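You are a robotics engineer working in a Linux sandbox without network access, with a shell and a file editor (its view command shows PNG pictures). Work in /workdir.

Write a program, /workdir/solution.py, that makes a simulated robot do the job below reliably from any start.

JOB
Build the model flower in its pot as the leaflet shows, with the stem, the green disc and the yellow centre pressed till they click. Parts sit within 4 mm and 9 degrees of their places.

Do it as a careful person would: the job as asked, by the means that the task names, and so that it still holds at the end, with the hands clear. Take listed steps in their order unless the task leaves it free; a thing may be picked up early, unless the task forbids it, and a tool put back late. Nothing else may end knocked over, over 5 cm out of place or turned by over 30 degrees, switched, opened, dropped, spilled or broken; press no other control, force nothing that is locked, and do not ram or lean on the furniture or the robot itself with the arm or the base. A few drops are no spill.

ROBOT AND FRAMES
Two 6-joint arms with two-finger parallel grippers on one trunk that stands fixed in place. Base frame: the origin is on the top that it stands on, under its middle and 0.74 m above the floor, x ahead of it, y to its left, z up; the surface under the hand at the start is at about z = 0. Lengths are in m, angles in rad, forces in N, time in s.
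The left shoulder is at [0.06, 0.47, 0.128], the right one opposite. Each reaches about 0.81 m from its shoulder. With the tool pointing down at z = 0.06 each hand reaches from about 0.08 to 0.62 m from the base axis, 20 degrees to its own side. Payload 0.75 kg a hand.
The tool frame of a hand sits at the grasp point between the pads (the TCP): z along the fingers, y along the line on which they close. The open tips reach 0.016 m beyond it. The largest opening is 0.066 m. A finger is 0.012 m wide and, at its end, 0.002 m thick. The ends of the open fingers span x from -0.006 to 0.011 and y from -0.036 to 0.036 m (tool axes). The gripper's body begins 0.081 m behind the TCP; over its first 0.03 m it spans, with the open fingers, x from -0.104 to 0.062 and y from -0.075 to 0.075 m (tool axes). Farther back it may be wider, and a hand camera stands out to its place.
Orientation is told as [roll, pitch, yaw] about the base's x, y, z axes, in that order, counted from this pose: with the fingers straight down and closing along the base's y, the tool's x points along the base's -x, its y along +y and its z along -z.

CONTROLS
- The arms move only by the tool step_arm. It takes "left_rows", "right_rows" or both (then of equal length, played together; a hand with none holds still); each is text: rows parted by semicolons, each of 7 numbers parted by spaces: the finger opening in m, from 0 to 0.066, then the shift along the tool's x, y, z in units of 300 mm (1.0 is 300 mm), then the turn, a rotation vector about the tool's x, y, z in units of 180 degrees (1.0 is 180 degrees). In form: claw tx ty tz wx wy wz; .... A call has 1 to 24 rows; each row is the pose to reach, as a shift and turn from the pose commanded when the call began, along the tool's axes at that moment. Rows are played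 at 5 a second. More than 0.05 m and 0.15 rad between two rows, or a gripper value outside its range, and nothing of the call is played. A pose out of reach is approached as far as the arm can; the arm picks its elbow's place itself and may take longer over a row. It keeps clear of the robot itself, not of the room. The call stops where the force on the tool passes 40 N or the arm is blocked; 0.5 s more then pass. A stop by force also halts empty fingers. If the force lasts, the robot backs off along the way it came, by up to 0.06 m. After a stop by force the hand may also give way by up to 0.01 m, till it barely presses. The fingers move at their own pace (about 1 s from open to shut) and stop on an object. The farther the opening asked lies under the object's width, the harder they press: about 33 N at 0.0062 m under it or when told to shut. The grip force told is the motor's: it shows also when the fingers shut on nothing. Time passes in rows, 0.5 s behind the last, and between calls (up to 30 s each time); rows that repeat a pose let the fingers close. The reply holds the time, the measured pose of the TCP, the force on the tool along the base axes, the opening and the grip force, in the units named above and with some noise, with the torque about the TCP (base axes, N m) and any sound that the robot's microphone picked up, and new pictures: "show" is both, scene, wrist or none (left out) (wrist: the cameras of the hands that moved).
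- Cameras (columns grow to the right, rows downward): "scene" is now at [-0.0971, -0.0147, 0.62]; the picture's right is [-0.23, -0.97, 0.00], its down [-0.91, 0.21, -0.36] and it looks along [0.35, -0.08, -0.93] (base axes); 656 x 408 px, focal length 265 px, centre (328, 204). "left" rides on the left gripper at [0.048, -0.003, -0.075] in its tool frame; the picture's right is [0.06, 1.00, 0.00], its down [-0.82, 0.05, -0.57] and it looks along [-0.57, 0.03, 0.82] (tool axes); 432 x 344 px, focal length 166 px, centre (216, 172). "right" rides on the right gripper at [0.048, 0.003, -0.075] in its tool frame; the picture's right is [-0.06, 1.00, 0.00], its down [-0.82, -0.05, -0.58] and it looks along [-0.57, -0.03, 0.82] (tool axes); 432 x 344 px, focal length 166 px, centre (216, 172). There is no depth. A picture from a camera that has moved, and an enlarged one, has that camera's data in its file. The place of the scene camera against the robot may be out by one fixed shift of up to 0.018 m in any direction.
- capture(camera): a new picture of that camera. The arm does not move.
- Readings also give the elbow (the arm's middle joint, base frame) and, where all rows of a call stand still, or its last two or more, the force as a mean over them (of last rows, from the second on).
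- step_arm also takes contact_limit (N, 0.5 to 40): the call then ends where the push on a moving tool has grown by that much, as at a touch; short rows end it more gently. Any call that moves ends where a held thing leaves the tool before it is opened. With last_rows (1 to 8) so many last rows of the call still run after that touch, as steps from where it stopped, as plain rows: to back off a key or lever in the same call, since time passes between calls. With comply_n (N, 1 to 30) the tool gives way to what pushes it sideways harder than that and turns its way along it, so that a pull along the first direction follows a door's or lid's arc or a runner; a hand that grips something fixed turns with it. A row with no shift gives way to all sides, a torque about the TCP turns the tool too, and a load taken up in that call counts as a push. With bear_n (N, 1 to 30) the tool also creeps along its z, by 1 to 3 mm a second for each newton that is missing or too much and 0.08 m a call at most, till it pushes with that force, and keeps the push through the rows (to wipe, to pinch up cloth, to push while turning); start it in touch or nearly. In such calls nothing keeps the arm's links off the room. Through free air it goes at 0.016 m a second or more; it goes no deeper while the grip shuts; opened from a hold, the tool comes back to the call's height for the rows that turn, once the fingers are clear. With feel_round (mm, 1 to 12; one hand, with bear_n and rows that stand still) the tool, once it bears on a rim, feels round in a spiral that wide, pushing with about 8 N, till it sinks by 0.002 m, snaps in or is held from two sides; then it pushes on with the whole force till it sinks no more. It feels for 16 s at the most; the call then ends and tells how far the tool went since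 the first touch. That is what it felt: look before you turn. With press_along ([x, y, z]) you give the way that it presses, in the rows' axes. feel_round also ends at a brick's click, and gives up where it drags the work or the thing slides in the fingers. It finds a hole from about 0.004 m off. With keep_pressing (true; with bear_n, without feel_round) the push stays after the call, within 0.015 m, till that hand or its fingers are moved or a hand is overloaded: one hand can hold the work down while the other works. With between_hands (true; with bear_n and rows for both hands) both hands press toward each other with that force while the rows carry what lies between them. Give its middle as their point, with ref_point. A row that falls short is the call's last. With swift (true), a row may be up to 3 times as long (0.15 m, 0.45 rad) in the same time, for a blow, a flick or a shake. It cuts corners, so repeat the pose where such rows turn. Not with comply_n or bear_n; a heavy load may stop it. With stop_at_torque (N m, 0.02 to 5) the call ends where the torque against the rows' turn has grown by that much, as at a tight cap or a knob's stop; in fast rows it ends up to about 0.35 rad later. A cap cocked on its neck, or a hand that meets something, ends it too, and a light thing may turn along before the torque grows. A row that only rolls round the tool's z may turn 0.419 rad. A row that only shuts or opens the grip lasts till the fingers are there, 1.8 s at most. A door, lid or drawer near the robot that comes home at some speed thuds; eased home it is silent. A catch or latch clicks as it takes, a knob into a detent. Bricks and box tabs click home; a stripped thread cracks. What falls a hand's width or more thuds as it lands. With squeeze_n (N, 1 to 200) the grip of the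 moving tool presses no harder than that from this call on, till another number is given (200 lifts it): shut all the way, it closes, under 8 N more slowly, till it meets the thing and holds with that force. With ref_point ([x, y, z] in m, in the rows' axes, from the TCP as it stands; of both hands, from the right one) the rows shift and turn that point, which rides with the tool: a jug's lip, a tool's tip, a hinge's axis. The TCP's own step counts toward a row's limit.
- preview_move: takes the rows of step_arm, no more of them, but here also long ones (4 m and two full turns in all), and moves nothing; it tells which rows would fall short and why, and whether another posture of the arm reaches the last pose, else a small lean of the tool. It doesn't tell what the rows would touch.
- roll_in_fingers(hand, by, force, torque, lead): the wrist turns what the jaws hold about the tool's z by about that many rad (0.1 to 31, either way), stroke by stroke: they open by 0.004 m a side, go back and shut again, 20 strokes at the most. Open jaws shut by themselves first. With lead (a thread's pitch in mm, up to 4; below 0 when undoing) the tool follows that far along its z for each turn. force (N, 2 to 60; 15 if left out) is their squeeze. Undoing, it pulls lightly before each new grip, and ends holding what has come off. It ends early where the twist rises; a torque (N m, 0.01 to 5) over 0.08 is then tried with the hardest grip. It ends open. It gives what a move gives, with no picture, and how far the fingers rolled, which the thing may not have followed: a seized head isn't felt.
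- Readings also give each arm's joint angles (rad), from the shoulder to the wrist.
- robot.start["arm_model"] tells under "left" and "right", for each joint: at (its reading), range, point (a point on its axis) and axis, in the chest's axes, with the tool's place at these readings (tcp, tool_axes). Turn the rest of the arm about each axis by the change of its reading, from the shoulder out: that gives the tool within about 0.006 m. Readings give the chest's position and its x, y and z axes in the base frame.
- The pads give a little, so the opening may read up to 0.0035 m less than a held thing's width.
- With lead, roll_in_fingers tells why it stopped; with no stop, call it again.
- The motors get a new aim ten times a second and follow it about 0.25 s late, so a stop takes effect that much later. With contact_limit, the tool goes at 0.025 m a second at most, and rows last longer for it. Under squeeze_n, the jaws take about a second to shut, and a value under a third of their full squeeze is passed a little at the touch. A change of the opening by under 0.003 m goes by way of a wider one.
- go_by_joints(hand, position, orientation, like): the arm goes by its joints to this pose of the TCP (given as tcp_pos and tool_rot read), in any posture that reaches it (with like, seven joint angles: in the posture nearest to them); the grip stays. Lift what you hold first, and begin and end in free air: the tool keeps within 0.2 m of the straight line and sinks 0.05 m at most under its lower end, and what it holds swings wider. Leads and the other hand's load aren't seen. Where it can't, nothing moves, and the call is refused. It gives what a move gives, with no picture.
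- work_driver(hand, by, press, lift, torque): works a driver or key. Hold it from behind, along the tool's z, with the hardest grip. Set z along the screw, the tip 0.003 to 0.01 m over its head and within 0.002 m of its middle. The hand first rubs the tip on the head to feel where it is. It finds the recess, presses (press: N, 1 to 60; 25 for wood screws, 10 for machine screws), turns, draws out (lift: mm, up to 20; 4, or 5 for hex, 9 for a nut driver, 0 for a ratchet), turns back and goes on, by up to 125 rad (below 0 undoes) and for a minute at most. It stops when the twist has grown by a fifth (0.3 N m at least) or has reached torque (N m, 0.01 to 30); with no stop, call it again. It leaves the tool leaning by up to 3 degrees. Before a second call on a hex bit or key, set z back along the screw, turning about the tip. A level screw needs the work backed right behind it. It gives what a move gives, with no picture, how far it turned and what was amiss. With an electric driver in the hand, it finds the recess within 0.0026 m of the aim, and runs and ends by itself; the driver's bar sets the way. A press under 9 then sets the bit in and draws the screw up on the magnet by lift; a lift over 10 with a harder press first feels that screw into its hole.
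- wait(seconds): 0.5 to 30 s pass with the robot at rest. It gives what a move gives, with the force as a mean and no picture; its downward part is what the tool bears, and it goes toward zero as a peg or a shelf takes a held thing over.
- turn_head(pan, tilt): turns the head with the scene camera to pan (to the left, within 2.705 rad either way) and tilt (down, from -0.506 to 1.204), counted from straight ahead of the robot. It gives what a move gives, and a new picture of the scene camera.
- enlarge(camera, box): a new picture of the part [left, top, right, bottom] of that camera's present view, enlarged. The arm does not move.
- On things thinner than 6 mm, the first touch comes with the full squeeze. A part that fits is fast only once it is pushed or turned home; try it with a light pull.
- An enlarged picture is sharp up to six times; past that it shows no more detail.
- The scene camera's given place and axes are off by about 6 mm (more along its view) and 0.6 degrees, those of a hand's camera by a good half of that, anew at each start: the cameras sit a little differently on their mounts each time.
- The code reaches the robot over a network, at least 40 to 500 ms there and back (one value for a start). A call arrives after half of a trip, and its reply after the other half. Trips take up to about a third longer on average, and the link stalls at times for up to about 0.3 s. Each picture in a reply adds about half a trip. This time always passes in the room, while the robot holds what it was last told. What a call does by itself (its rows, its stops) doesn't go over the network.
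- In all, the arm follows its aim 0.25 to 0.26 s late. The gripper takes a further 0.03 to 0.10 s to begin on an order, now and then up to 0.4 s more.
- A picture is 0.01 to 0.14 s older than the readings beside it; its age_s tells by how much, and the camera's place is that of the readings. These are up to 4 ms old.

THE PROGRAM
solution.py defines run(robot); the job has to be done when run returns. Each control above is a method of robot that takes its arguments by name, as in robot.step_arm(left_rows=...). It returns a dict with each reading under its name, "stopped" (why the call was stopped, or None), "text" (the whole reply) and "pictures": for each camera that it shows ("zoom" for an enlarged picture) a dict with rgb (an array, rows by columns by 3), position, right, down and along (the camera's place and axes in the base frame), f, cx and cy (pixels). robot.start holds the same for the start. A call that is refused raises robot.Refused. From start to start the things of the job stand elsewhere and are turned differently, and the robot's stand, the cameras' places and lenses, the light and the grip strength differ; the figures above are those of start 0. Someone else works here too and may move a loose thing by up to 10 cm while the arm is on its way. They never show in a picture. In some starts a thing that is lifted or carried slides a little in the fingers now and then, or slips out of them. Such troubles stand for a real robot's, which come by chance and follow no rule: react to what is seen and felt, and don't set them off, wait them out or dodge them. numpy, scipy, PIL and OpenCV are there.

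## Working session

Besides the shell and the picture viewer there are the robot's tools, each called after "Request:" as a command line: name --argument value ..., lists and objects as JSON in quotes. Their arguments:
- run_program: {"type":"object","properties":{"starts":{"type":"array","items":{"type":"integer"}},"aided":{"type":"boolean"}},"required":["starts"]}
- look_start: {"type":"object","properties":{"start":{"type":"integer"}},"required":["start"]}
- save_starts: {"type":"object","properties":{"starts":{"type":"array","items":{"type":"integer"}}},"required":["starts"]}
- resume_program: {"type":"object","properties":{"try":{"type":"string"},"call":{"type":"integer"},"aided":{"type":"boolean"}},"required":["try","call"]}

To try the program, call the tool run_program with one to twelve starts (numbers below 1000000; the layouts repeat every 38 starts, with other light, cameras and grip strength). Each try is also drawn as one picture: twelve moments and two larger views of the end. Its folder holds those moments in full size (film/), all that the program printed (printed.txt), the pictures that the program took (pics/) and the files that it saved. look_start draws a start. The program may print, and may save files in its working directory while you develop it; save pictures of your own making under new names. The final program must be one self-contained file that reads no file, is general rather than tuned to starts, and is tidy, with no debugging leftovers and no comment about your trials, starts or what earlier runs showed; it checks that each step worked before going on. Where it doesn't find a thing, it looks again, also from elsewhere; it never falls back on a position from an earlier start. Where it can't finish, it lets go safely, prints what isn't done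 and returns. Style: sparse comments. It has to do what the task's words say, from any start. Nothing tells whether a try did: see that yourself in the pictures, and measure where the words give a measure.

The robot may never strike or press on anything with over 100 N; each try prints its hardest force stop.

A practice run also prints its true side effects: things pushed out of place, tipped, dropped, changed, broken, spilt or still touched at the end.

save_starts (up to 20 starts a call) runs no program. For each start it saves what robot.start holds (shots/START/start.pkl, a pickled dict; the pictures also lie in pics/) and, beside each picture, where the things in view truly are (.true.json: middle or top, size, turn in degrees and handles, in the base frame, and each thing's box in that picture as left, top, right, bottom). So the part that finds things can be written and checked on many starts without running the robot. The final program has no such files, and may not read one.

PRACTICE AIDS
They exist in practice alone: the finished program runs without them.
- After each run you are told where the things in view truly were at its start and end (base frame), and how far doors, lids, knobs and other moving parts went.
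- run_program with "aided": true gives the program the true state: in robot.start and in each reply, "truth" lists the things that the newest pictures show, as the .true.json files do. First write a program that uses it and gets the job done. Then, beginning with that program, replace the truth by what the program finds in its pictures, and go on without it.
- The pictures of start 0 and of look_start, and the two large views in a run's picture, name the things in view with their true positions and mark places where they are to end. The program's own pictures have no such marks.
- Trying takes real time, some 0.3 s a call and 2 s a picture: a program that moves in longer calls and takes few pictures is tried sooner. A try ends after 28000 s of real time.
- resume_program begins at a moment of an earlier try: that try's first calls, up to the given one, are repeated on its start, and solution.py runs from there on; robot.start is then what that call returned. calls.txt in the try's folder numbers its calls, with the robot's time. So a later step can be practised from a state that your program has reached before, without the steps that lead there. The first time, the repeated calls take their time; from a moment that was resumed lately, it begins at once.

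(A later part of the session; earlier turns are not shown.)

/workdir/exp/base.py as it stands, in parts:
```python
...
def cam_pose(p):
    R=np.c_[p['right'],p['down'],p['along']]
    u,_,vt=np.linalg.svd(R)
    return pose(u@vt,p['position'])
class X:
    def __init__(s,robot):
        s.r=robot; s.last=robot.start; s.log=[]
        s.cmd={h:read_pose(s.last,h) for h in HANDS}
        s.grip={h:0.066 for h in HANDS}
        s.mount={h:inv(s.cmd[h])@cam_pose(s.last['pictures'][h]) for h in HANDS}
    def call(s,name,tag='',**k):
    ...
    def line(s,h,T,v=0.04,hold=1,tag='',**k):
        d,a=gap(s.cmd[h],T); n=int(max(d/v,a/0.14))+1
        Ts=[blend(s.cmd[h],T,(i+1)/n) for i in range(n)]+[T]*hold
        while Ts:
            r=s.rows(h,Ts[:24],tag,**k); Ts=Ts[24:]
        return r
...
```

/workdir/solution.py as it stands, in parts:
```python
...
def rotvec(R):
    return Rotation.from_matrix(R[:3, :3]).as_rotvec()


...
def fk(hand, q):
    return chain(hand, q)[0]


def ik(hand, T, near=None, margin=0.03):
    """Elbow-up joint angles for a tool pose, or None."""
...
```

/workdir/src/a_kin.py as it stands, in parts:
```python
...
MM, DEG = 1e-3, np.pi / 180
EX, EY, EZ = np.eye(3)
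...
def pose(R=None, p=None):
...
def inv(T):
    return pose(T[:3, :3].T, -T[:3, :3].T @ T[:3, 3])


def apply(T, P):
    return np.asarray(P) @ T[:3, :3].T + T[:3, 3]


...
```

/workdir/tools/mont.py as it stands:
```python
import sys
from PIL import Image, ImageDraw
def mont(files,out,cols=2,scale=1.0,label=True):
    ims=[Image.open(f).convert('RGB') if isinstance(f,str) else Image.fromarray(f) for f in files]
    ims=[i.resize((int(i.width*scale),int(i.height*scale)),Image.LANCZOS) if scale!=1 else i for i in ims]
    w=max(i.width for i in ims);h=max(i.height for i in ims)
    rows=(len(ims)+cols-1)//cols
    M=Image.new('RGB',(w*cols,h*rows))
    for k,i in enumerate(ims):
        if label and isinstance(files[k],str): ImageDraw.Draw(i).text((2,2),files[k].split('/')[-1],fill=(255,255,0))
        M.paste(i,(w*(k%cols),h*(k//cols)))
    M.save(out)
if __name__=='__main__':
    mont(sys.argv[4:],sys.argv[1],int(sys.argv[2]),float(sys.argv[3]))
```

View /workdir/tmp/a.png

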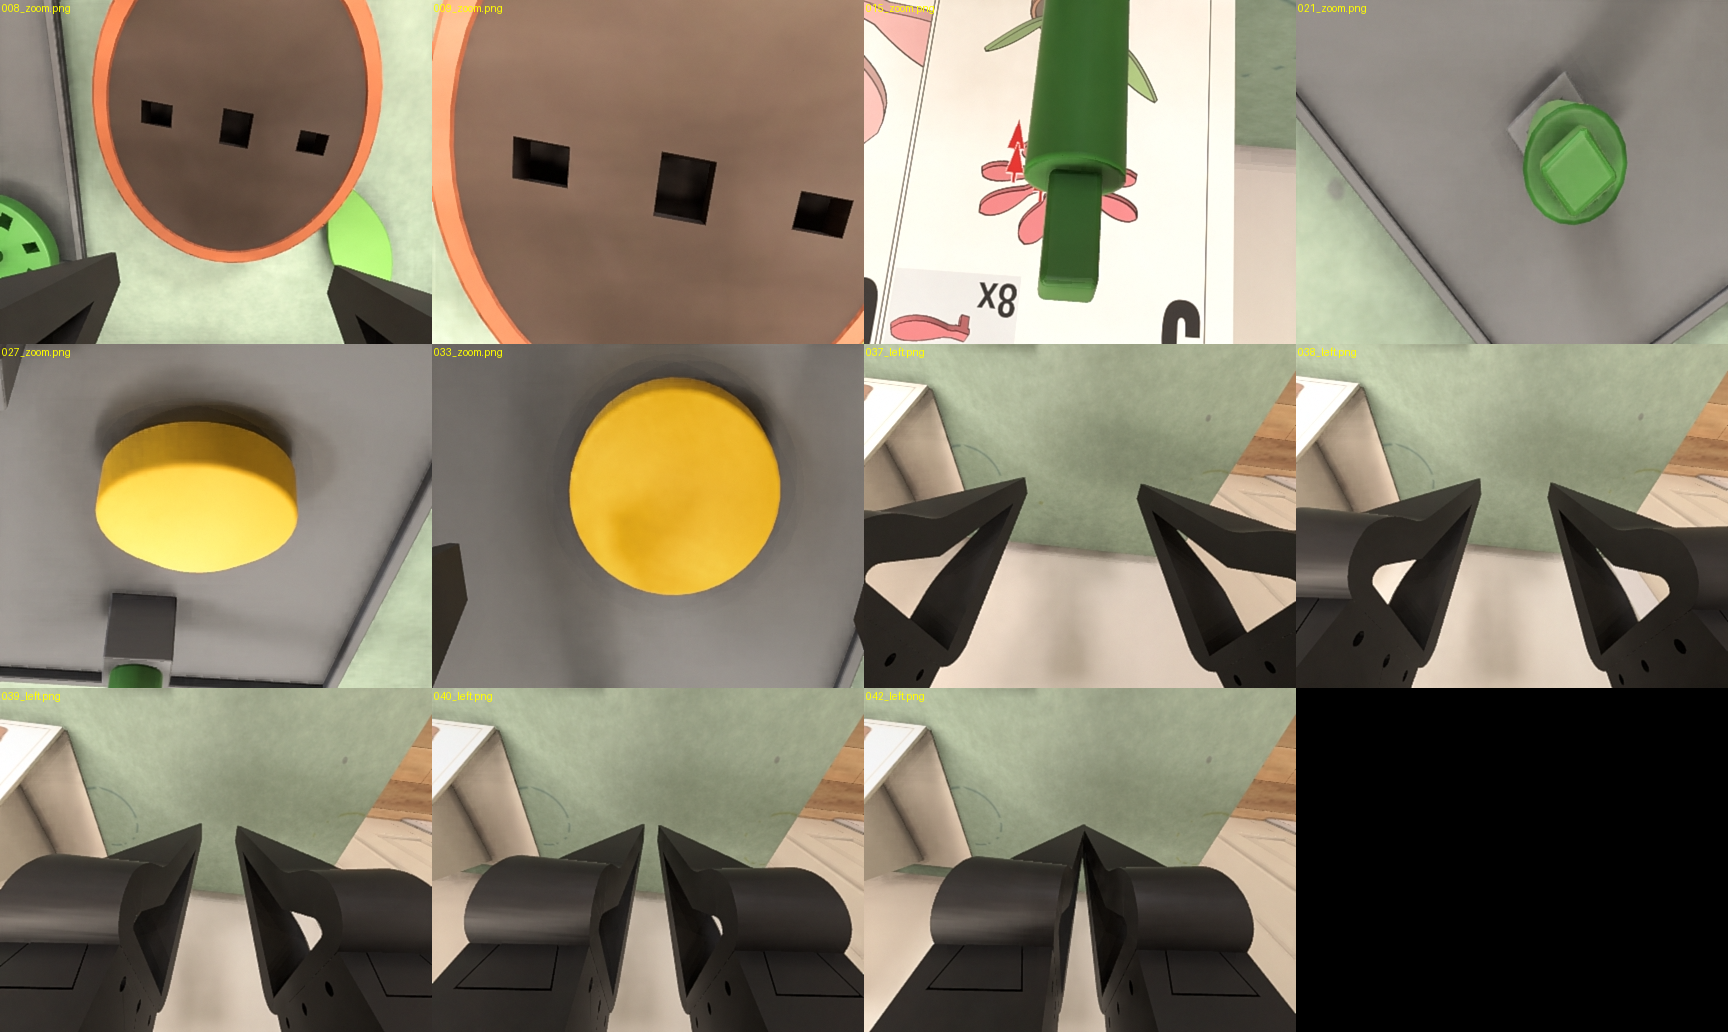

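View /workdir/tmp/b.png

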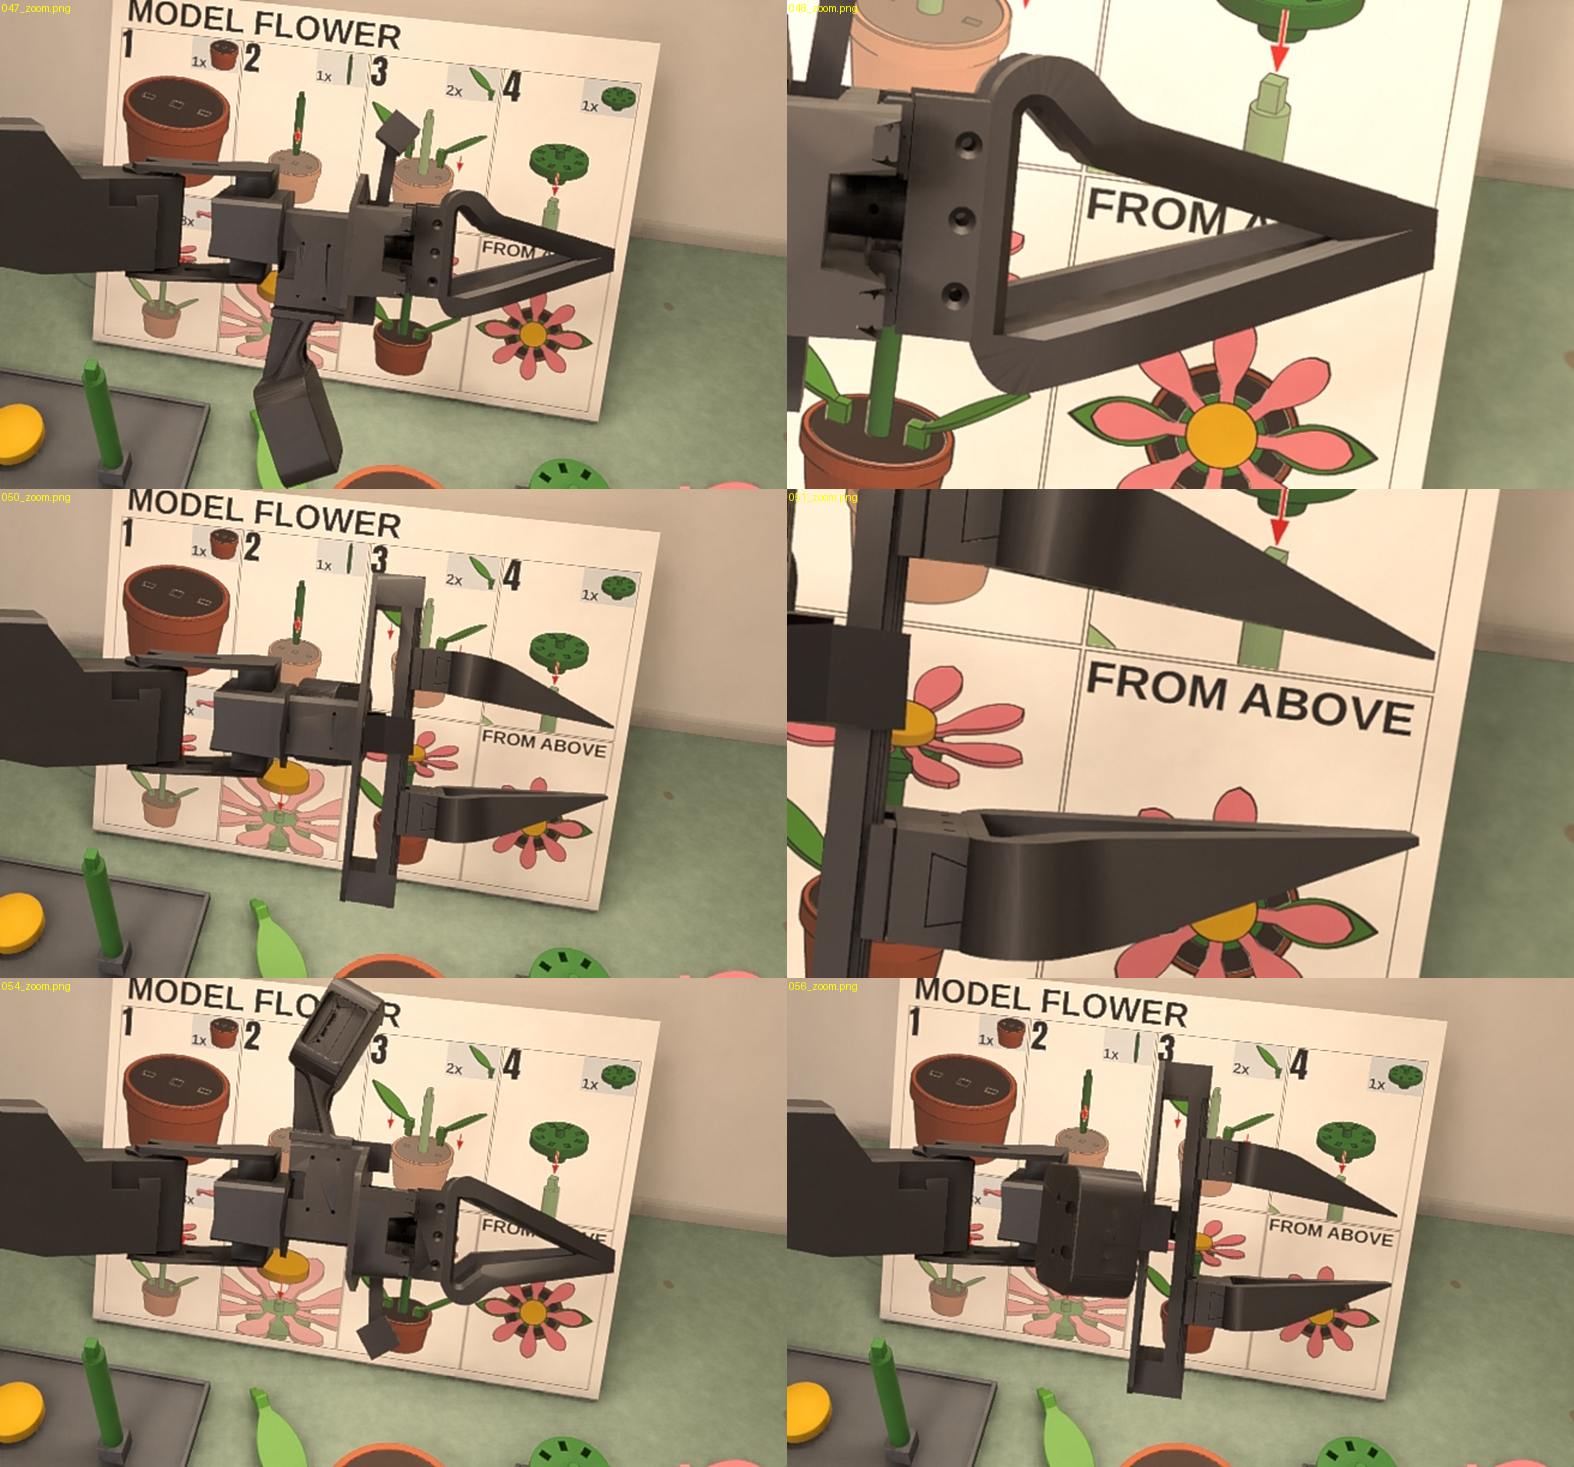

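```bash
cd /workdir; cat > tools/rect.py <<'EOF'
exec(open('/workdir/src/a_kin.py').read()+open('/workdir/exp/base.py').read())
def rectify(p,T,xr,yr,s=5,step=10,C=None):
    # plane z=0 of frame T, mm ranges, s px/mm
    xs=np.arange(xr[0],xr[1],1/s); ys=np.arange(yr[1],yr[0],-1/s)
    Xg,Yg=np.meshgrid(xs,ys)
    c=apply(inv(cam_pose(p) if C is None else C)@T,np.stack([Xg,Yg,0*Xg],-1)*MM)
    u=p['cx']+p['f']*c[...,0]/c[...,2]-0.5; v=p['cy']+p['f']*c[...,1]/c[...,2]-0.5
    im=cv2.remap(np.ascontiguousarray(p['rgb']),u.astype('f4'),v.astype('f4'),cv2.INTER_CUBIC)
    im=(255*(im/255)**0.7).astype('u1'); o=im.copy()
    for a in range(int(np.ceil(xr[0]/step))*step,xr[1],step):
        px=int((a-xr[0])*s); cv2.line(o,(px,0),(px,im.shape[0]),(0,200,255),1)
    for a in range(int(np.ceil(yr[0]/step))*step,yr[1],step):
        px=int((yr[1]-a)*s); cv2.line(o,(0,px),(im.shape[1],px),(0,200,255),1)
    im=cv2.addWeighted(im,0.65,o,0.35,0)
    for a in range(int(np.ceil(xr[0]/step))*step,xr[1],step): cv2.putText(im,str(a),(int((a-xr[0])*s)+1,12),0,0.38,(0,0,255),1)
    for a in range(int(np.ceil(yr[0]/step))*step,yr[1],step): cv2.putText(im,str(a),(1,int((yr[1]-a)*s)-2),0,0.38,(0,0,255),1)
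    return im
def pics(run):
    L=pickle.load(open(f'/workdir/runs/{run}/log.pkl','rb'))
    return [(l[1],list(l[3]['pictures'].values())[0],l[5],l) for l in L if l[3].get('pictures')]
def save(f,im): cv2.imwrite(f,im[...,::-1])
EOF
cat > tmp/k.py <<'EOF'
exec(open('tools/rect.py').read())
P=[p for p in pics('007_start6') if p[0]=='grip']
side=pose(np.c_[EZ,EX,EY]); top=pose(np.c_[EZ,EY,-EX])
ims=[rectify(P[0][1],P[0][2]['left']@side,(-260,40),(-140,80),3,20),rectify(P[4][1],P[4][2]['left']@side,(-260,40),(-140,80),3,20),
rectify(P[2][1],P[2][2]['left']@top,(-260,40),(-110,110),3,20),rectify(P[5][1],P[5][2]['left']@top,(-260,40),(-110,110),3,20),
rectify(P[1][1],P[1][2]['left']@side,(-110,40),(-50,50),6),rectify(P[3][1],P[3][2]['left']@top,(-110,40),(-50,50),6)]
for p in P: print(apply(inv(p[2]['left']),p[1]['position']))
save('tmp/a.png',np.vstack([np.hstack(ims[i:i+2]) for i in (0,2,4)]))
print([ (p[3][3]['left_opening']) for p in pics('007_start6') if p[0]=='fingers'])
print(P[0][3][3].keys(),P[0][3][2],{k:v for k,v in P[0][1].items() if k!='rgb'})
EOF
python3 tmp/k.py
```

```text
[ 0.0617  0.4529 -0.0809]
[ 0.0617  0.4529 -0.0809]
[ 0.4548 -0.0565 -0.086 ]
[ 0.4548 -0.0565 -0.086 ]
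[-0.0551 -0.455  -0.085 ]
[-0.4553  0.0578 -0.0862]
[0.066, 0.04, 0.0202, 0.008, 0.0]
dict_keys(['stopped', 'text', '2.44 times; it has an f, cx and cy of its own', 'truth', 'pictures']) {'camera': 'scene', 'box': [229, 161, 498, 328]} {'position': array([-0.0589,  0.0205,  0.6627]), 'right': array([ 0.1984, -0.9801,  0.    ]), 'down': array([-0.6313, -0.1278, -0.7649]), 'along': array([ 0.7497,  0.1518, -0.6441]), 'f': 759.0, 'cx': 241.4, 'cy': 105.2, 'age_s': 0.032}
```

View /workdir/tmp/a.png

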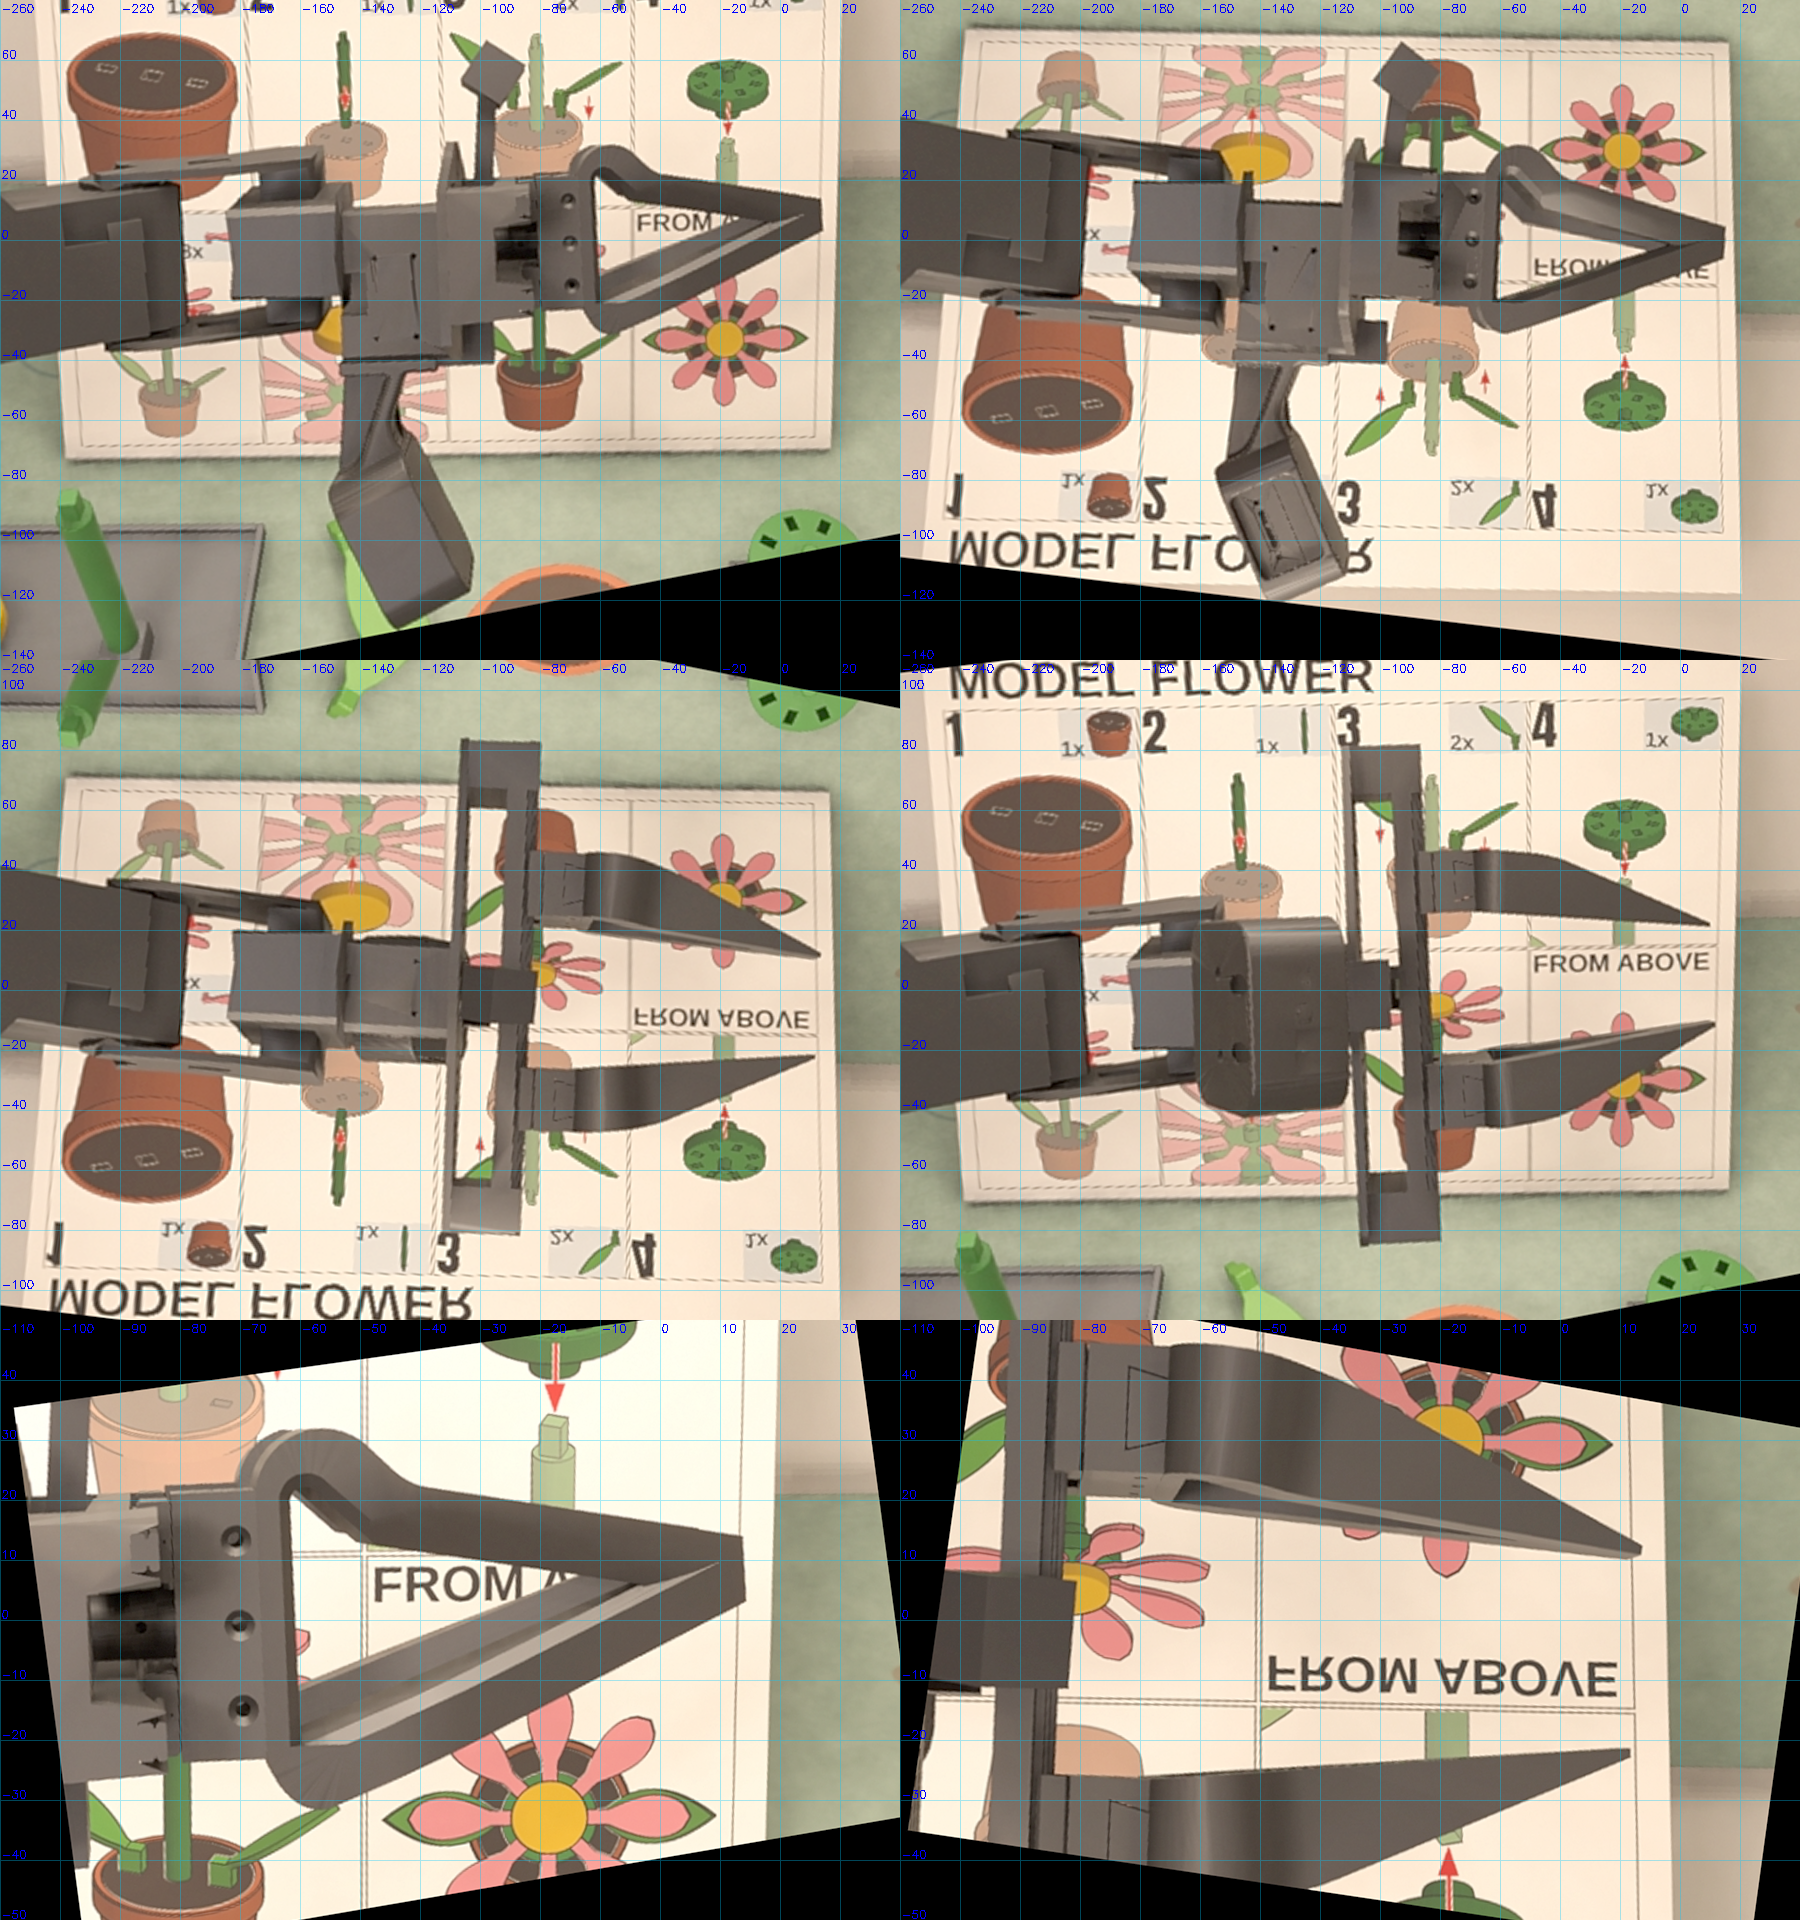

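```bash
cd /workdir
cat > tmp/k.py <<'EOF'
exec(open('tools/rect.py').read())
import json
L=pickle.load(open('runs/005_start0/log.pkl','rb'))
def jac(h,q):
    T=fk(h,q);J=[]
    for j in range(6):
        U=fk(h,q+np.eye(6)[j]*1e-5);J.append(np.r_[U[:3,3]-T[:3,3],rotvec(U[:3,:3]@T[:3,:3].T)]/1e-5)
    return np.array(J).T
D=[];TA=[];E=[]
for l in L[2:]:
    q=np.array(l[3]['right_joint angles'])[[0,1,3,4,5,6]]
    D.append(ik('right',l[4]['right'])-q);TA.append(jac('right',q).T@np.r_[l[3]['right_wrist_force'],l[3]['right_moment']])
    T=fk('right',q);U=l[5]['right'];E.append(np.r_[U[:3,3]-T[:3,3],rotvec(U[:3,:3]@T[:3,:3].T)])
D=np.array(D);TA=np.array(TA);print('pose-fk',np.mean(E,0)*1e3,np.std(E,0)*1e3)
for j in range(6):
    k=np.polyfit(D[:,j],TA[:,j],1);print(j,k,'res',np.std(TA[:,j]-np.polyval(k,D[:,j])),'dq range',np.percentile(D[:,j],[5,95])*1e3)
# colour scatter
im=np.full((900,1200,3),255,'u1')
def put(c,col):
    c=c.astype(float)+4;a=np.log(c[0]/c[1]);b=np.log(c[2]/c[1])
    cv2.circle(im,(int(600+a*500),int(150-b*350)),2,col,-1)
cols={'model petal':(255,0,255),'model leaf':(120,220,0),'model stem':(0,100,0),'slotted blossom disc':(0,160,160),'yellow flower centre':(220,200,0),'weighted flower pot':(150,70,0)}
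for s in range(38):
    S=pickle.load(open(f'shots/{s}/start.pkl','rb'))
    for c in ('scene','left','right'):
        rgb=S['pictures'][c]['rgb']
        for o in json.load(open(f'shots/{s}/pics/000_{c}.true.json'))['things']:
            b=o['box'];px=rgb[min((b[1]+b[3])//2,rgb.shape[0]-1),min((b[0]+b[2])//2,rgb.shape[1]-1)]
            if o['name'] in cols and px.max()>70: put(px,cols[o['name']])
            if 'board' in o['name']: put(px,(100,100,100))
        p=S['pictures'][c]
        for P in ([0.17,0,0],[0.22,0.03,0],[0.1,-0.1,0],[0.35,0.42,0],[0.35,-0.45,0]):
            d=apply(inv(cam_pose(p)),P);u=int(p['cx']+p['f']*d[0]/d[2]);v=int(p['cy']+p['f']*d[1]/d[2])
            if 0<=u<rgb.shape[1] and 0<=v<rgb.shape[0] and rgb[v,u].max()>90: put(rgb[v,u],(0,0,255))
for a in np.arange(-1,1.1,0.2): cv2.line(im,(int(600+a*500),0),(int(600+a*500),900),(200,200,200));cv2.putText(im,'%.1f'%a,(int(600+a*500),12),0,0.4,(0,0,0))
for b in np.arange(-2,0.5,0.2): cv2.line(im,(0,int(150-b*350)),(1200,int(150-b*350)),(200,200,200));cv2.putText(im,'%.1f'%b,(0,int(150-b*350)),0,0.4,(0,0,0))
save('tmp/a.png',im)
EOF
python3 tmp/k.py
```

```text
pose-fk [ 0.0583  0.0869  0.0141 -0.0254 -0.5184 -0.4397] [0.2189 0.2012 0.3788 1.0978 0.8073 1.0641]
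0 [-80.5789  -0.0389] res 0.2343528895600178 dq range [-3.5649  3.2353]
1 [36.8932  0.7074] res 1.9669231148672055 dq range [-43.6668  -3.6668]
2 [-515.8468   -3.792 ] res 2.452572004679058 dq range [-17.9432   4.8568]
3 [-18.8095  -0.026 ] res 0.12493641271958593 dq range [-1.9  2. ]
4 [518.1703  -0.8596] res 2.1013553829258282 dq range [-5.4935  7.916 ]
5 [-8.4569  0.0196] res 0.024609877229064405 dq range [-2.3498  5.7371]Traceback (most recent call last):
  File "/workdir/tmp/k.py", line 28, in <module>
    b=o['box'];px=rgb[min((b[1]+b[3])//2,rgb.shape[0]-1),min((b[0]+b[2])//2,rgb.shape[1]-1)]
      ~^^^^^^^
KeyError: 'box'
```

View /workdir/tmp/a.png

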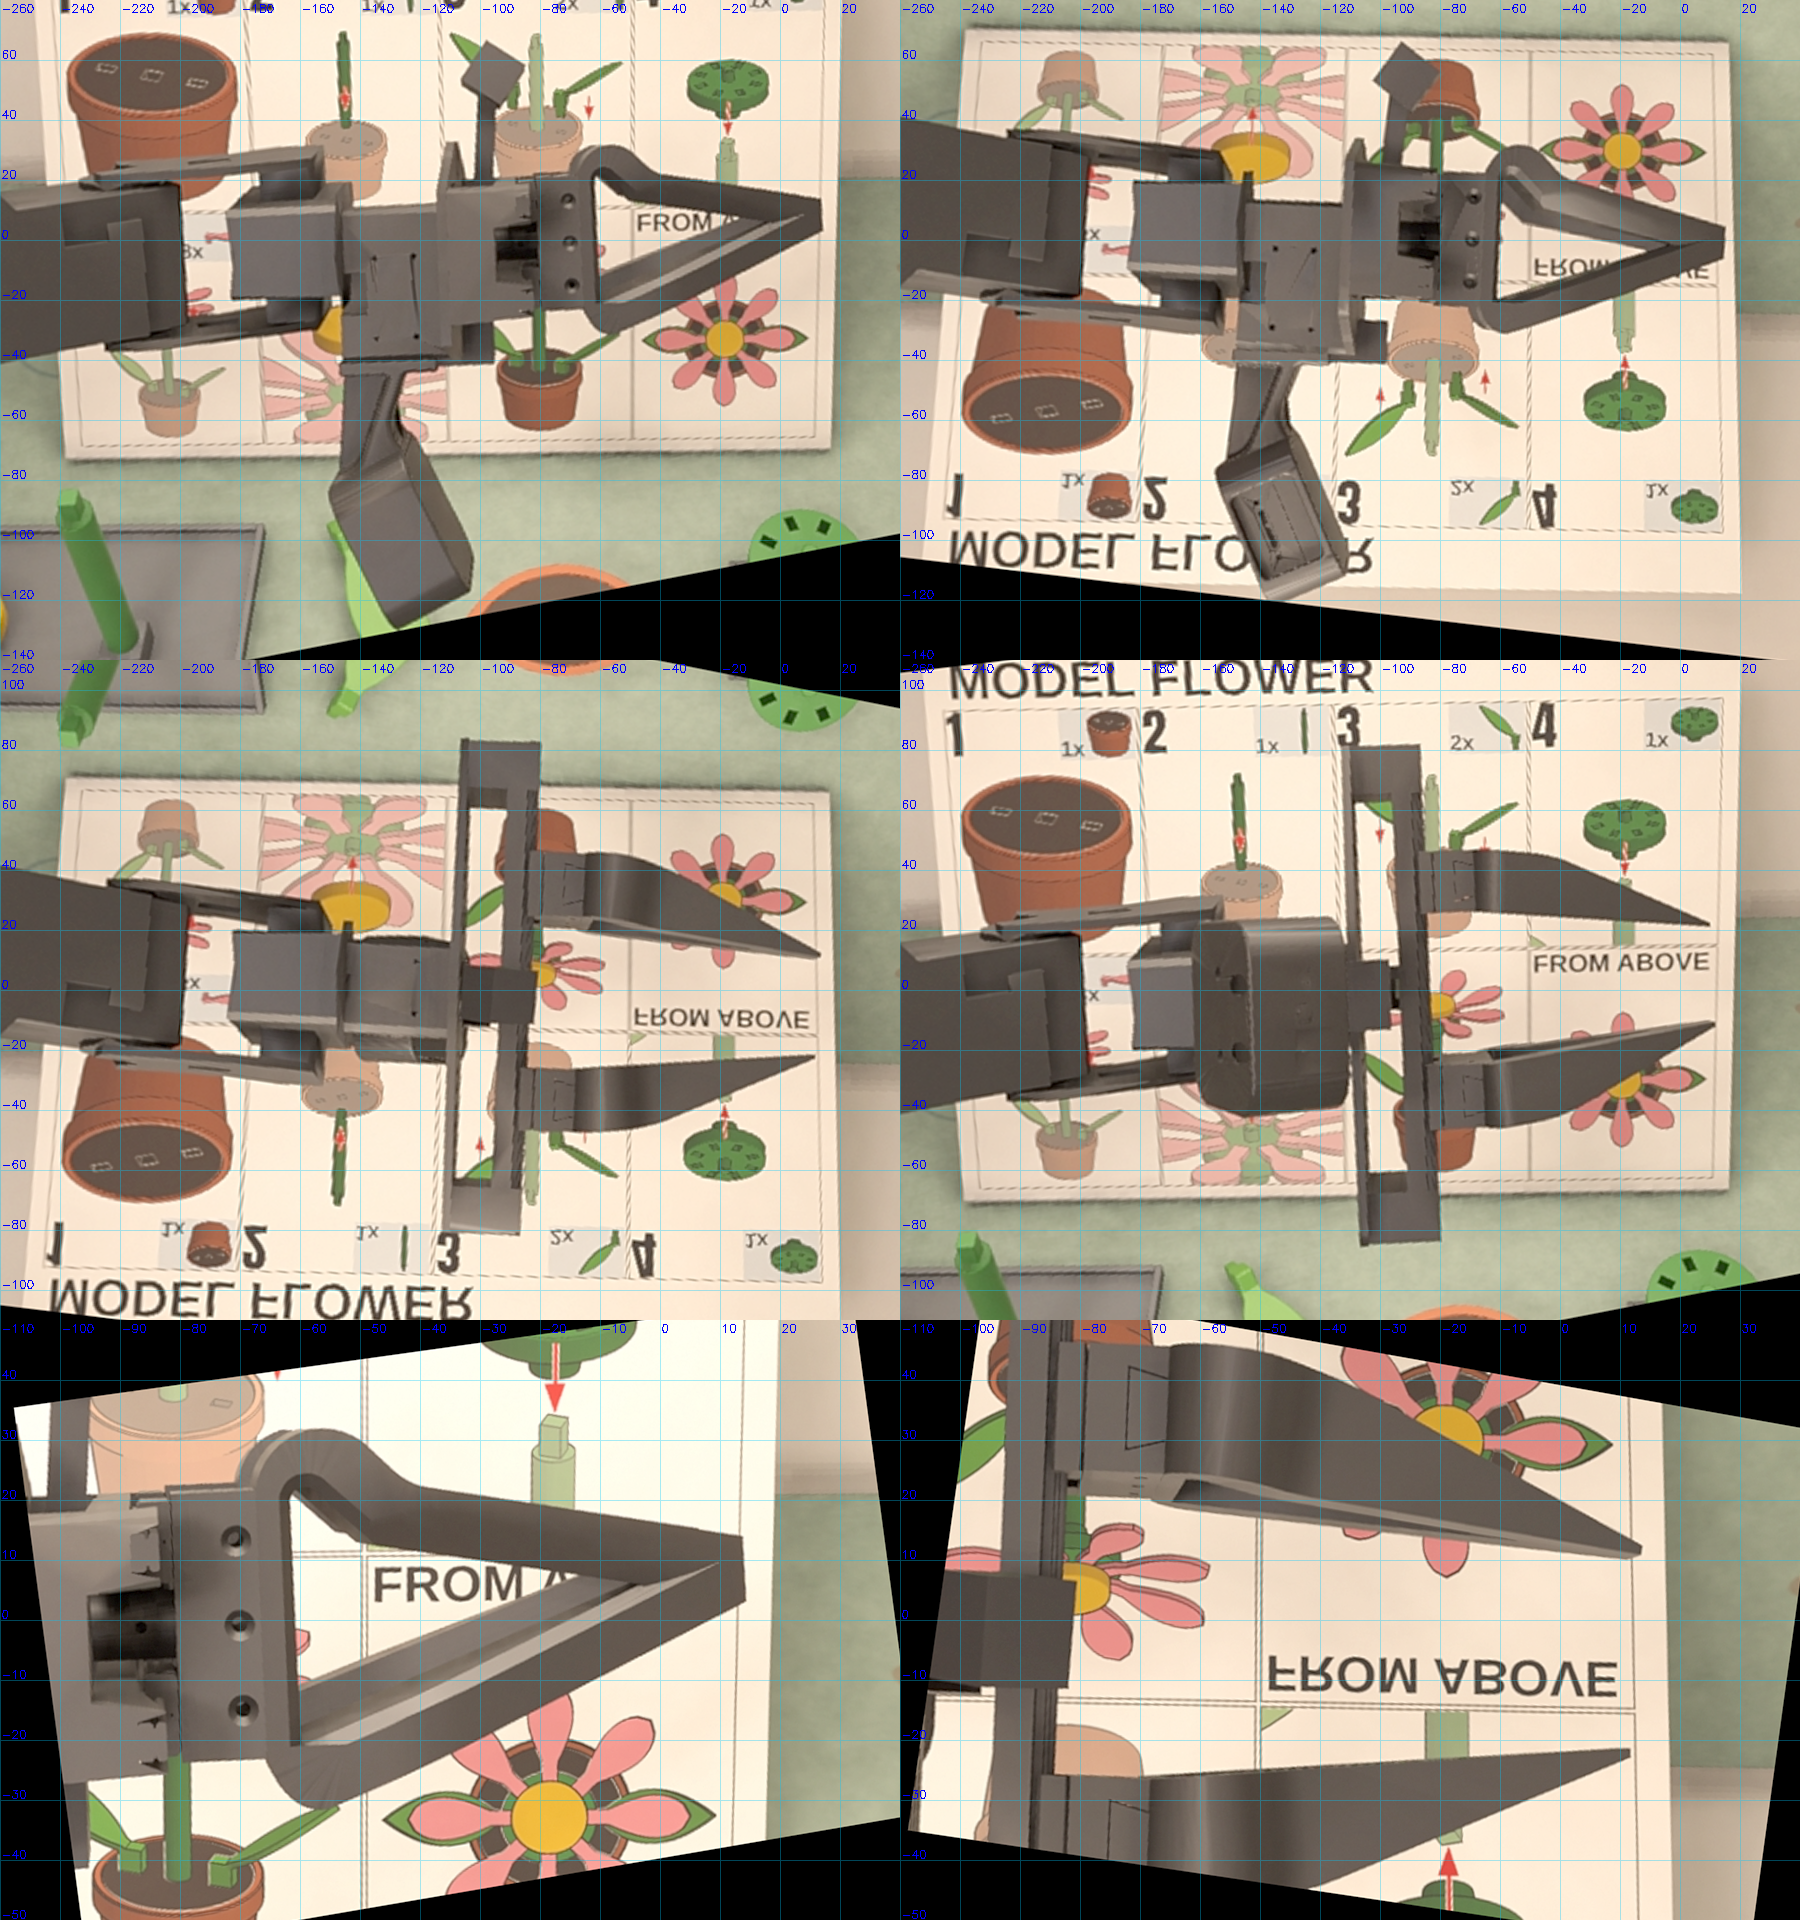

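```bash
cd /workdir; rm tmp/a.png; sed -i "s/            b=o\['box'\];/            if 'box' not in o: continue\n            b=o['box'];/" tmp/k.py; python3 tmp/k.py >/dev/null
```

```text
(no output)
```

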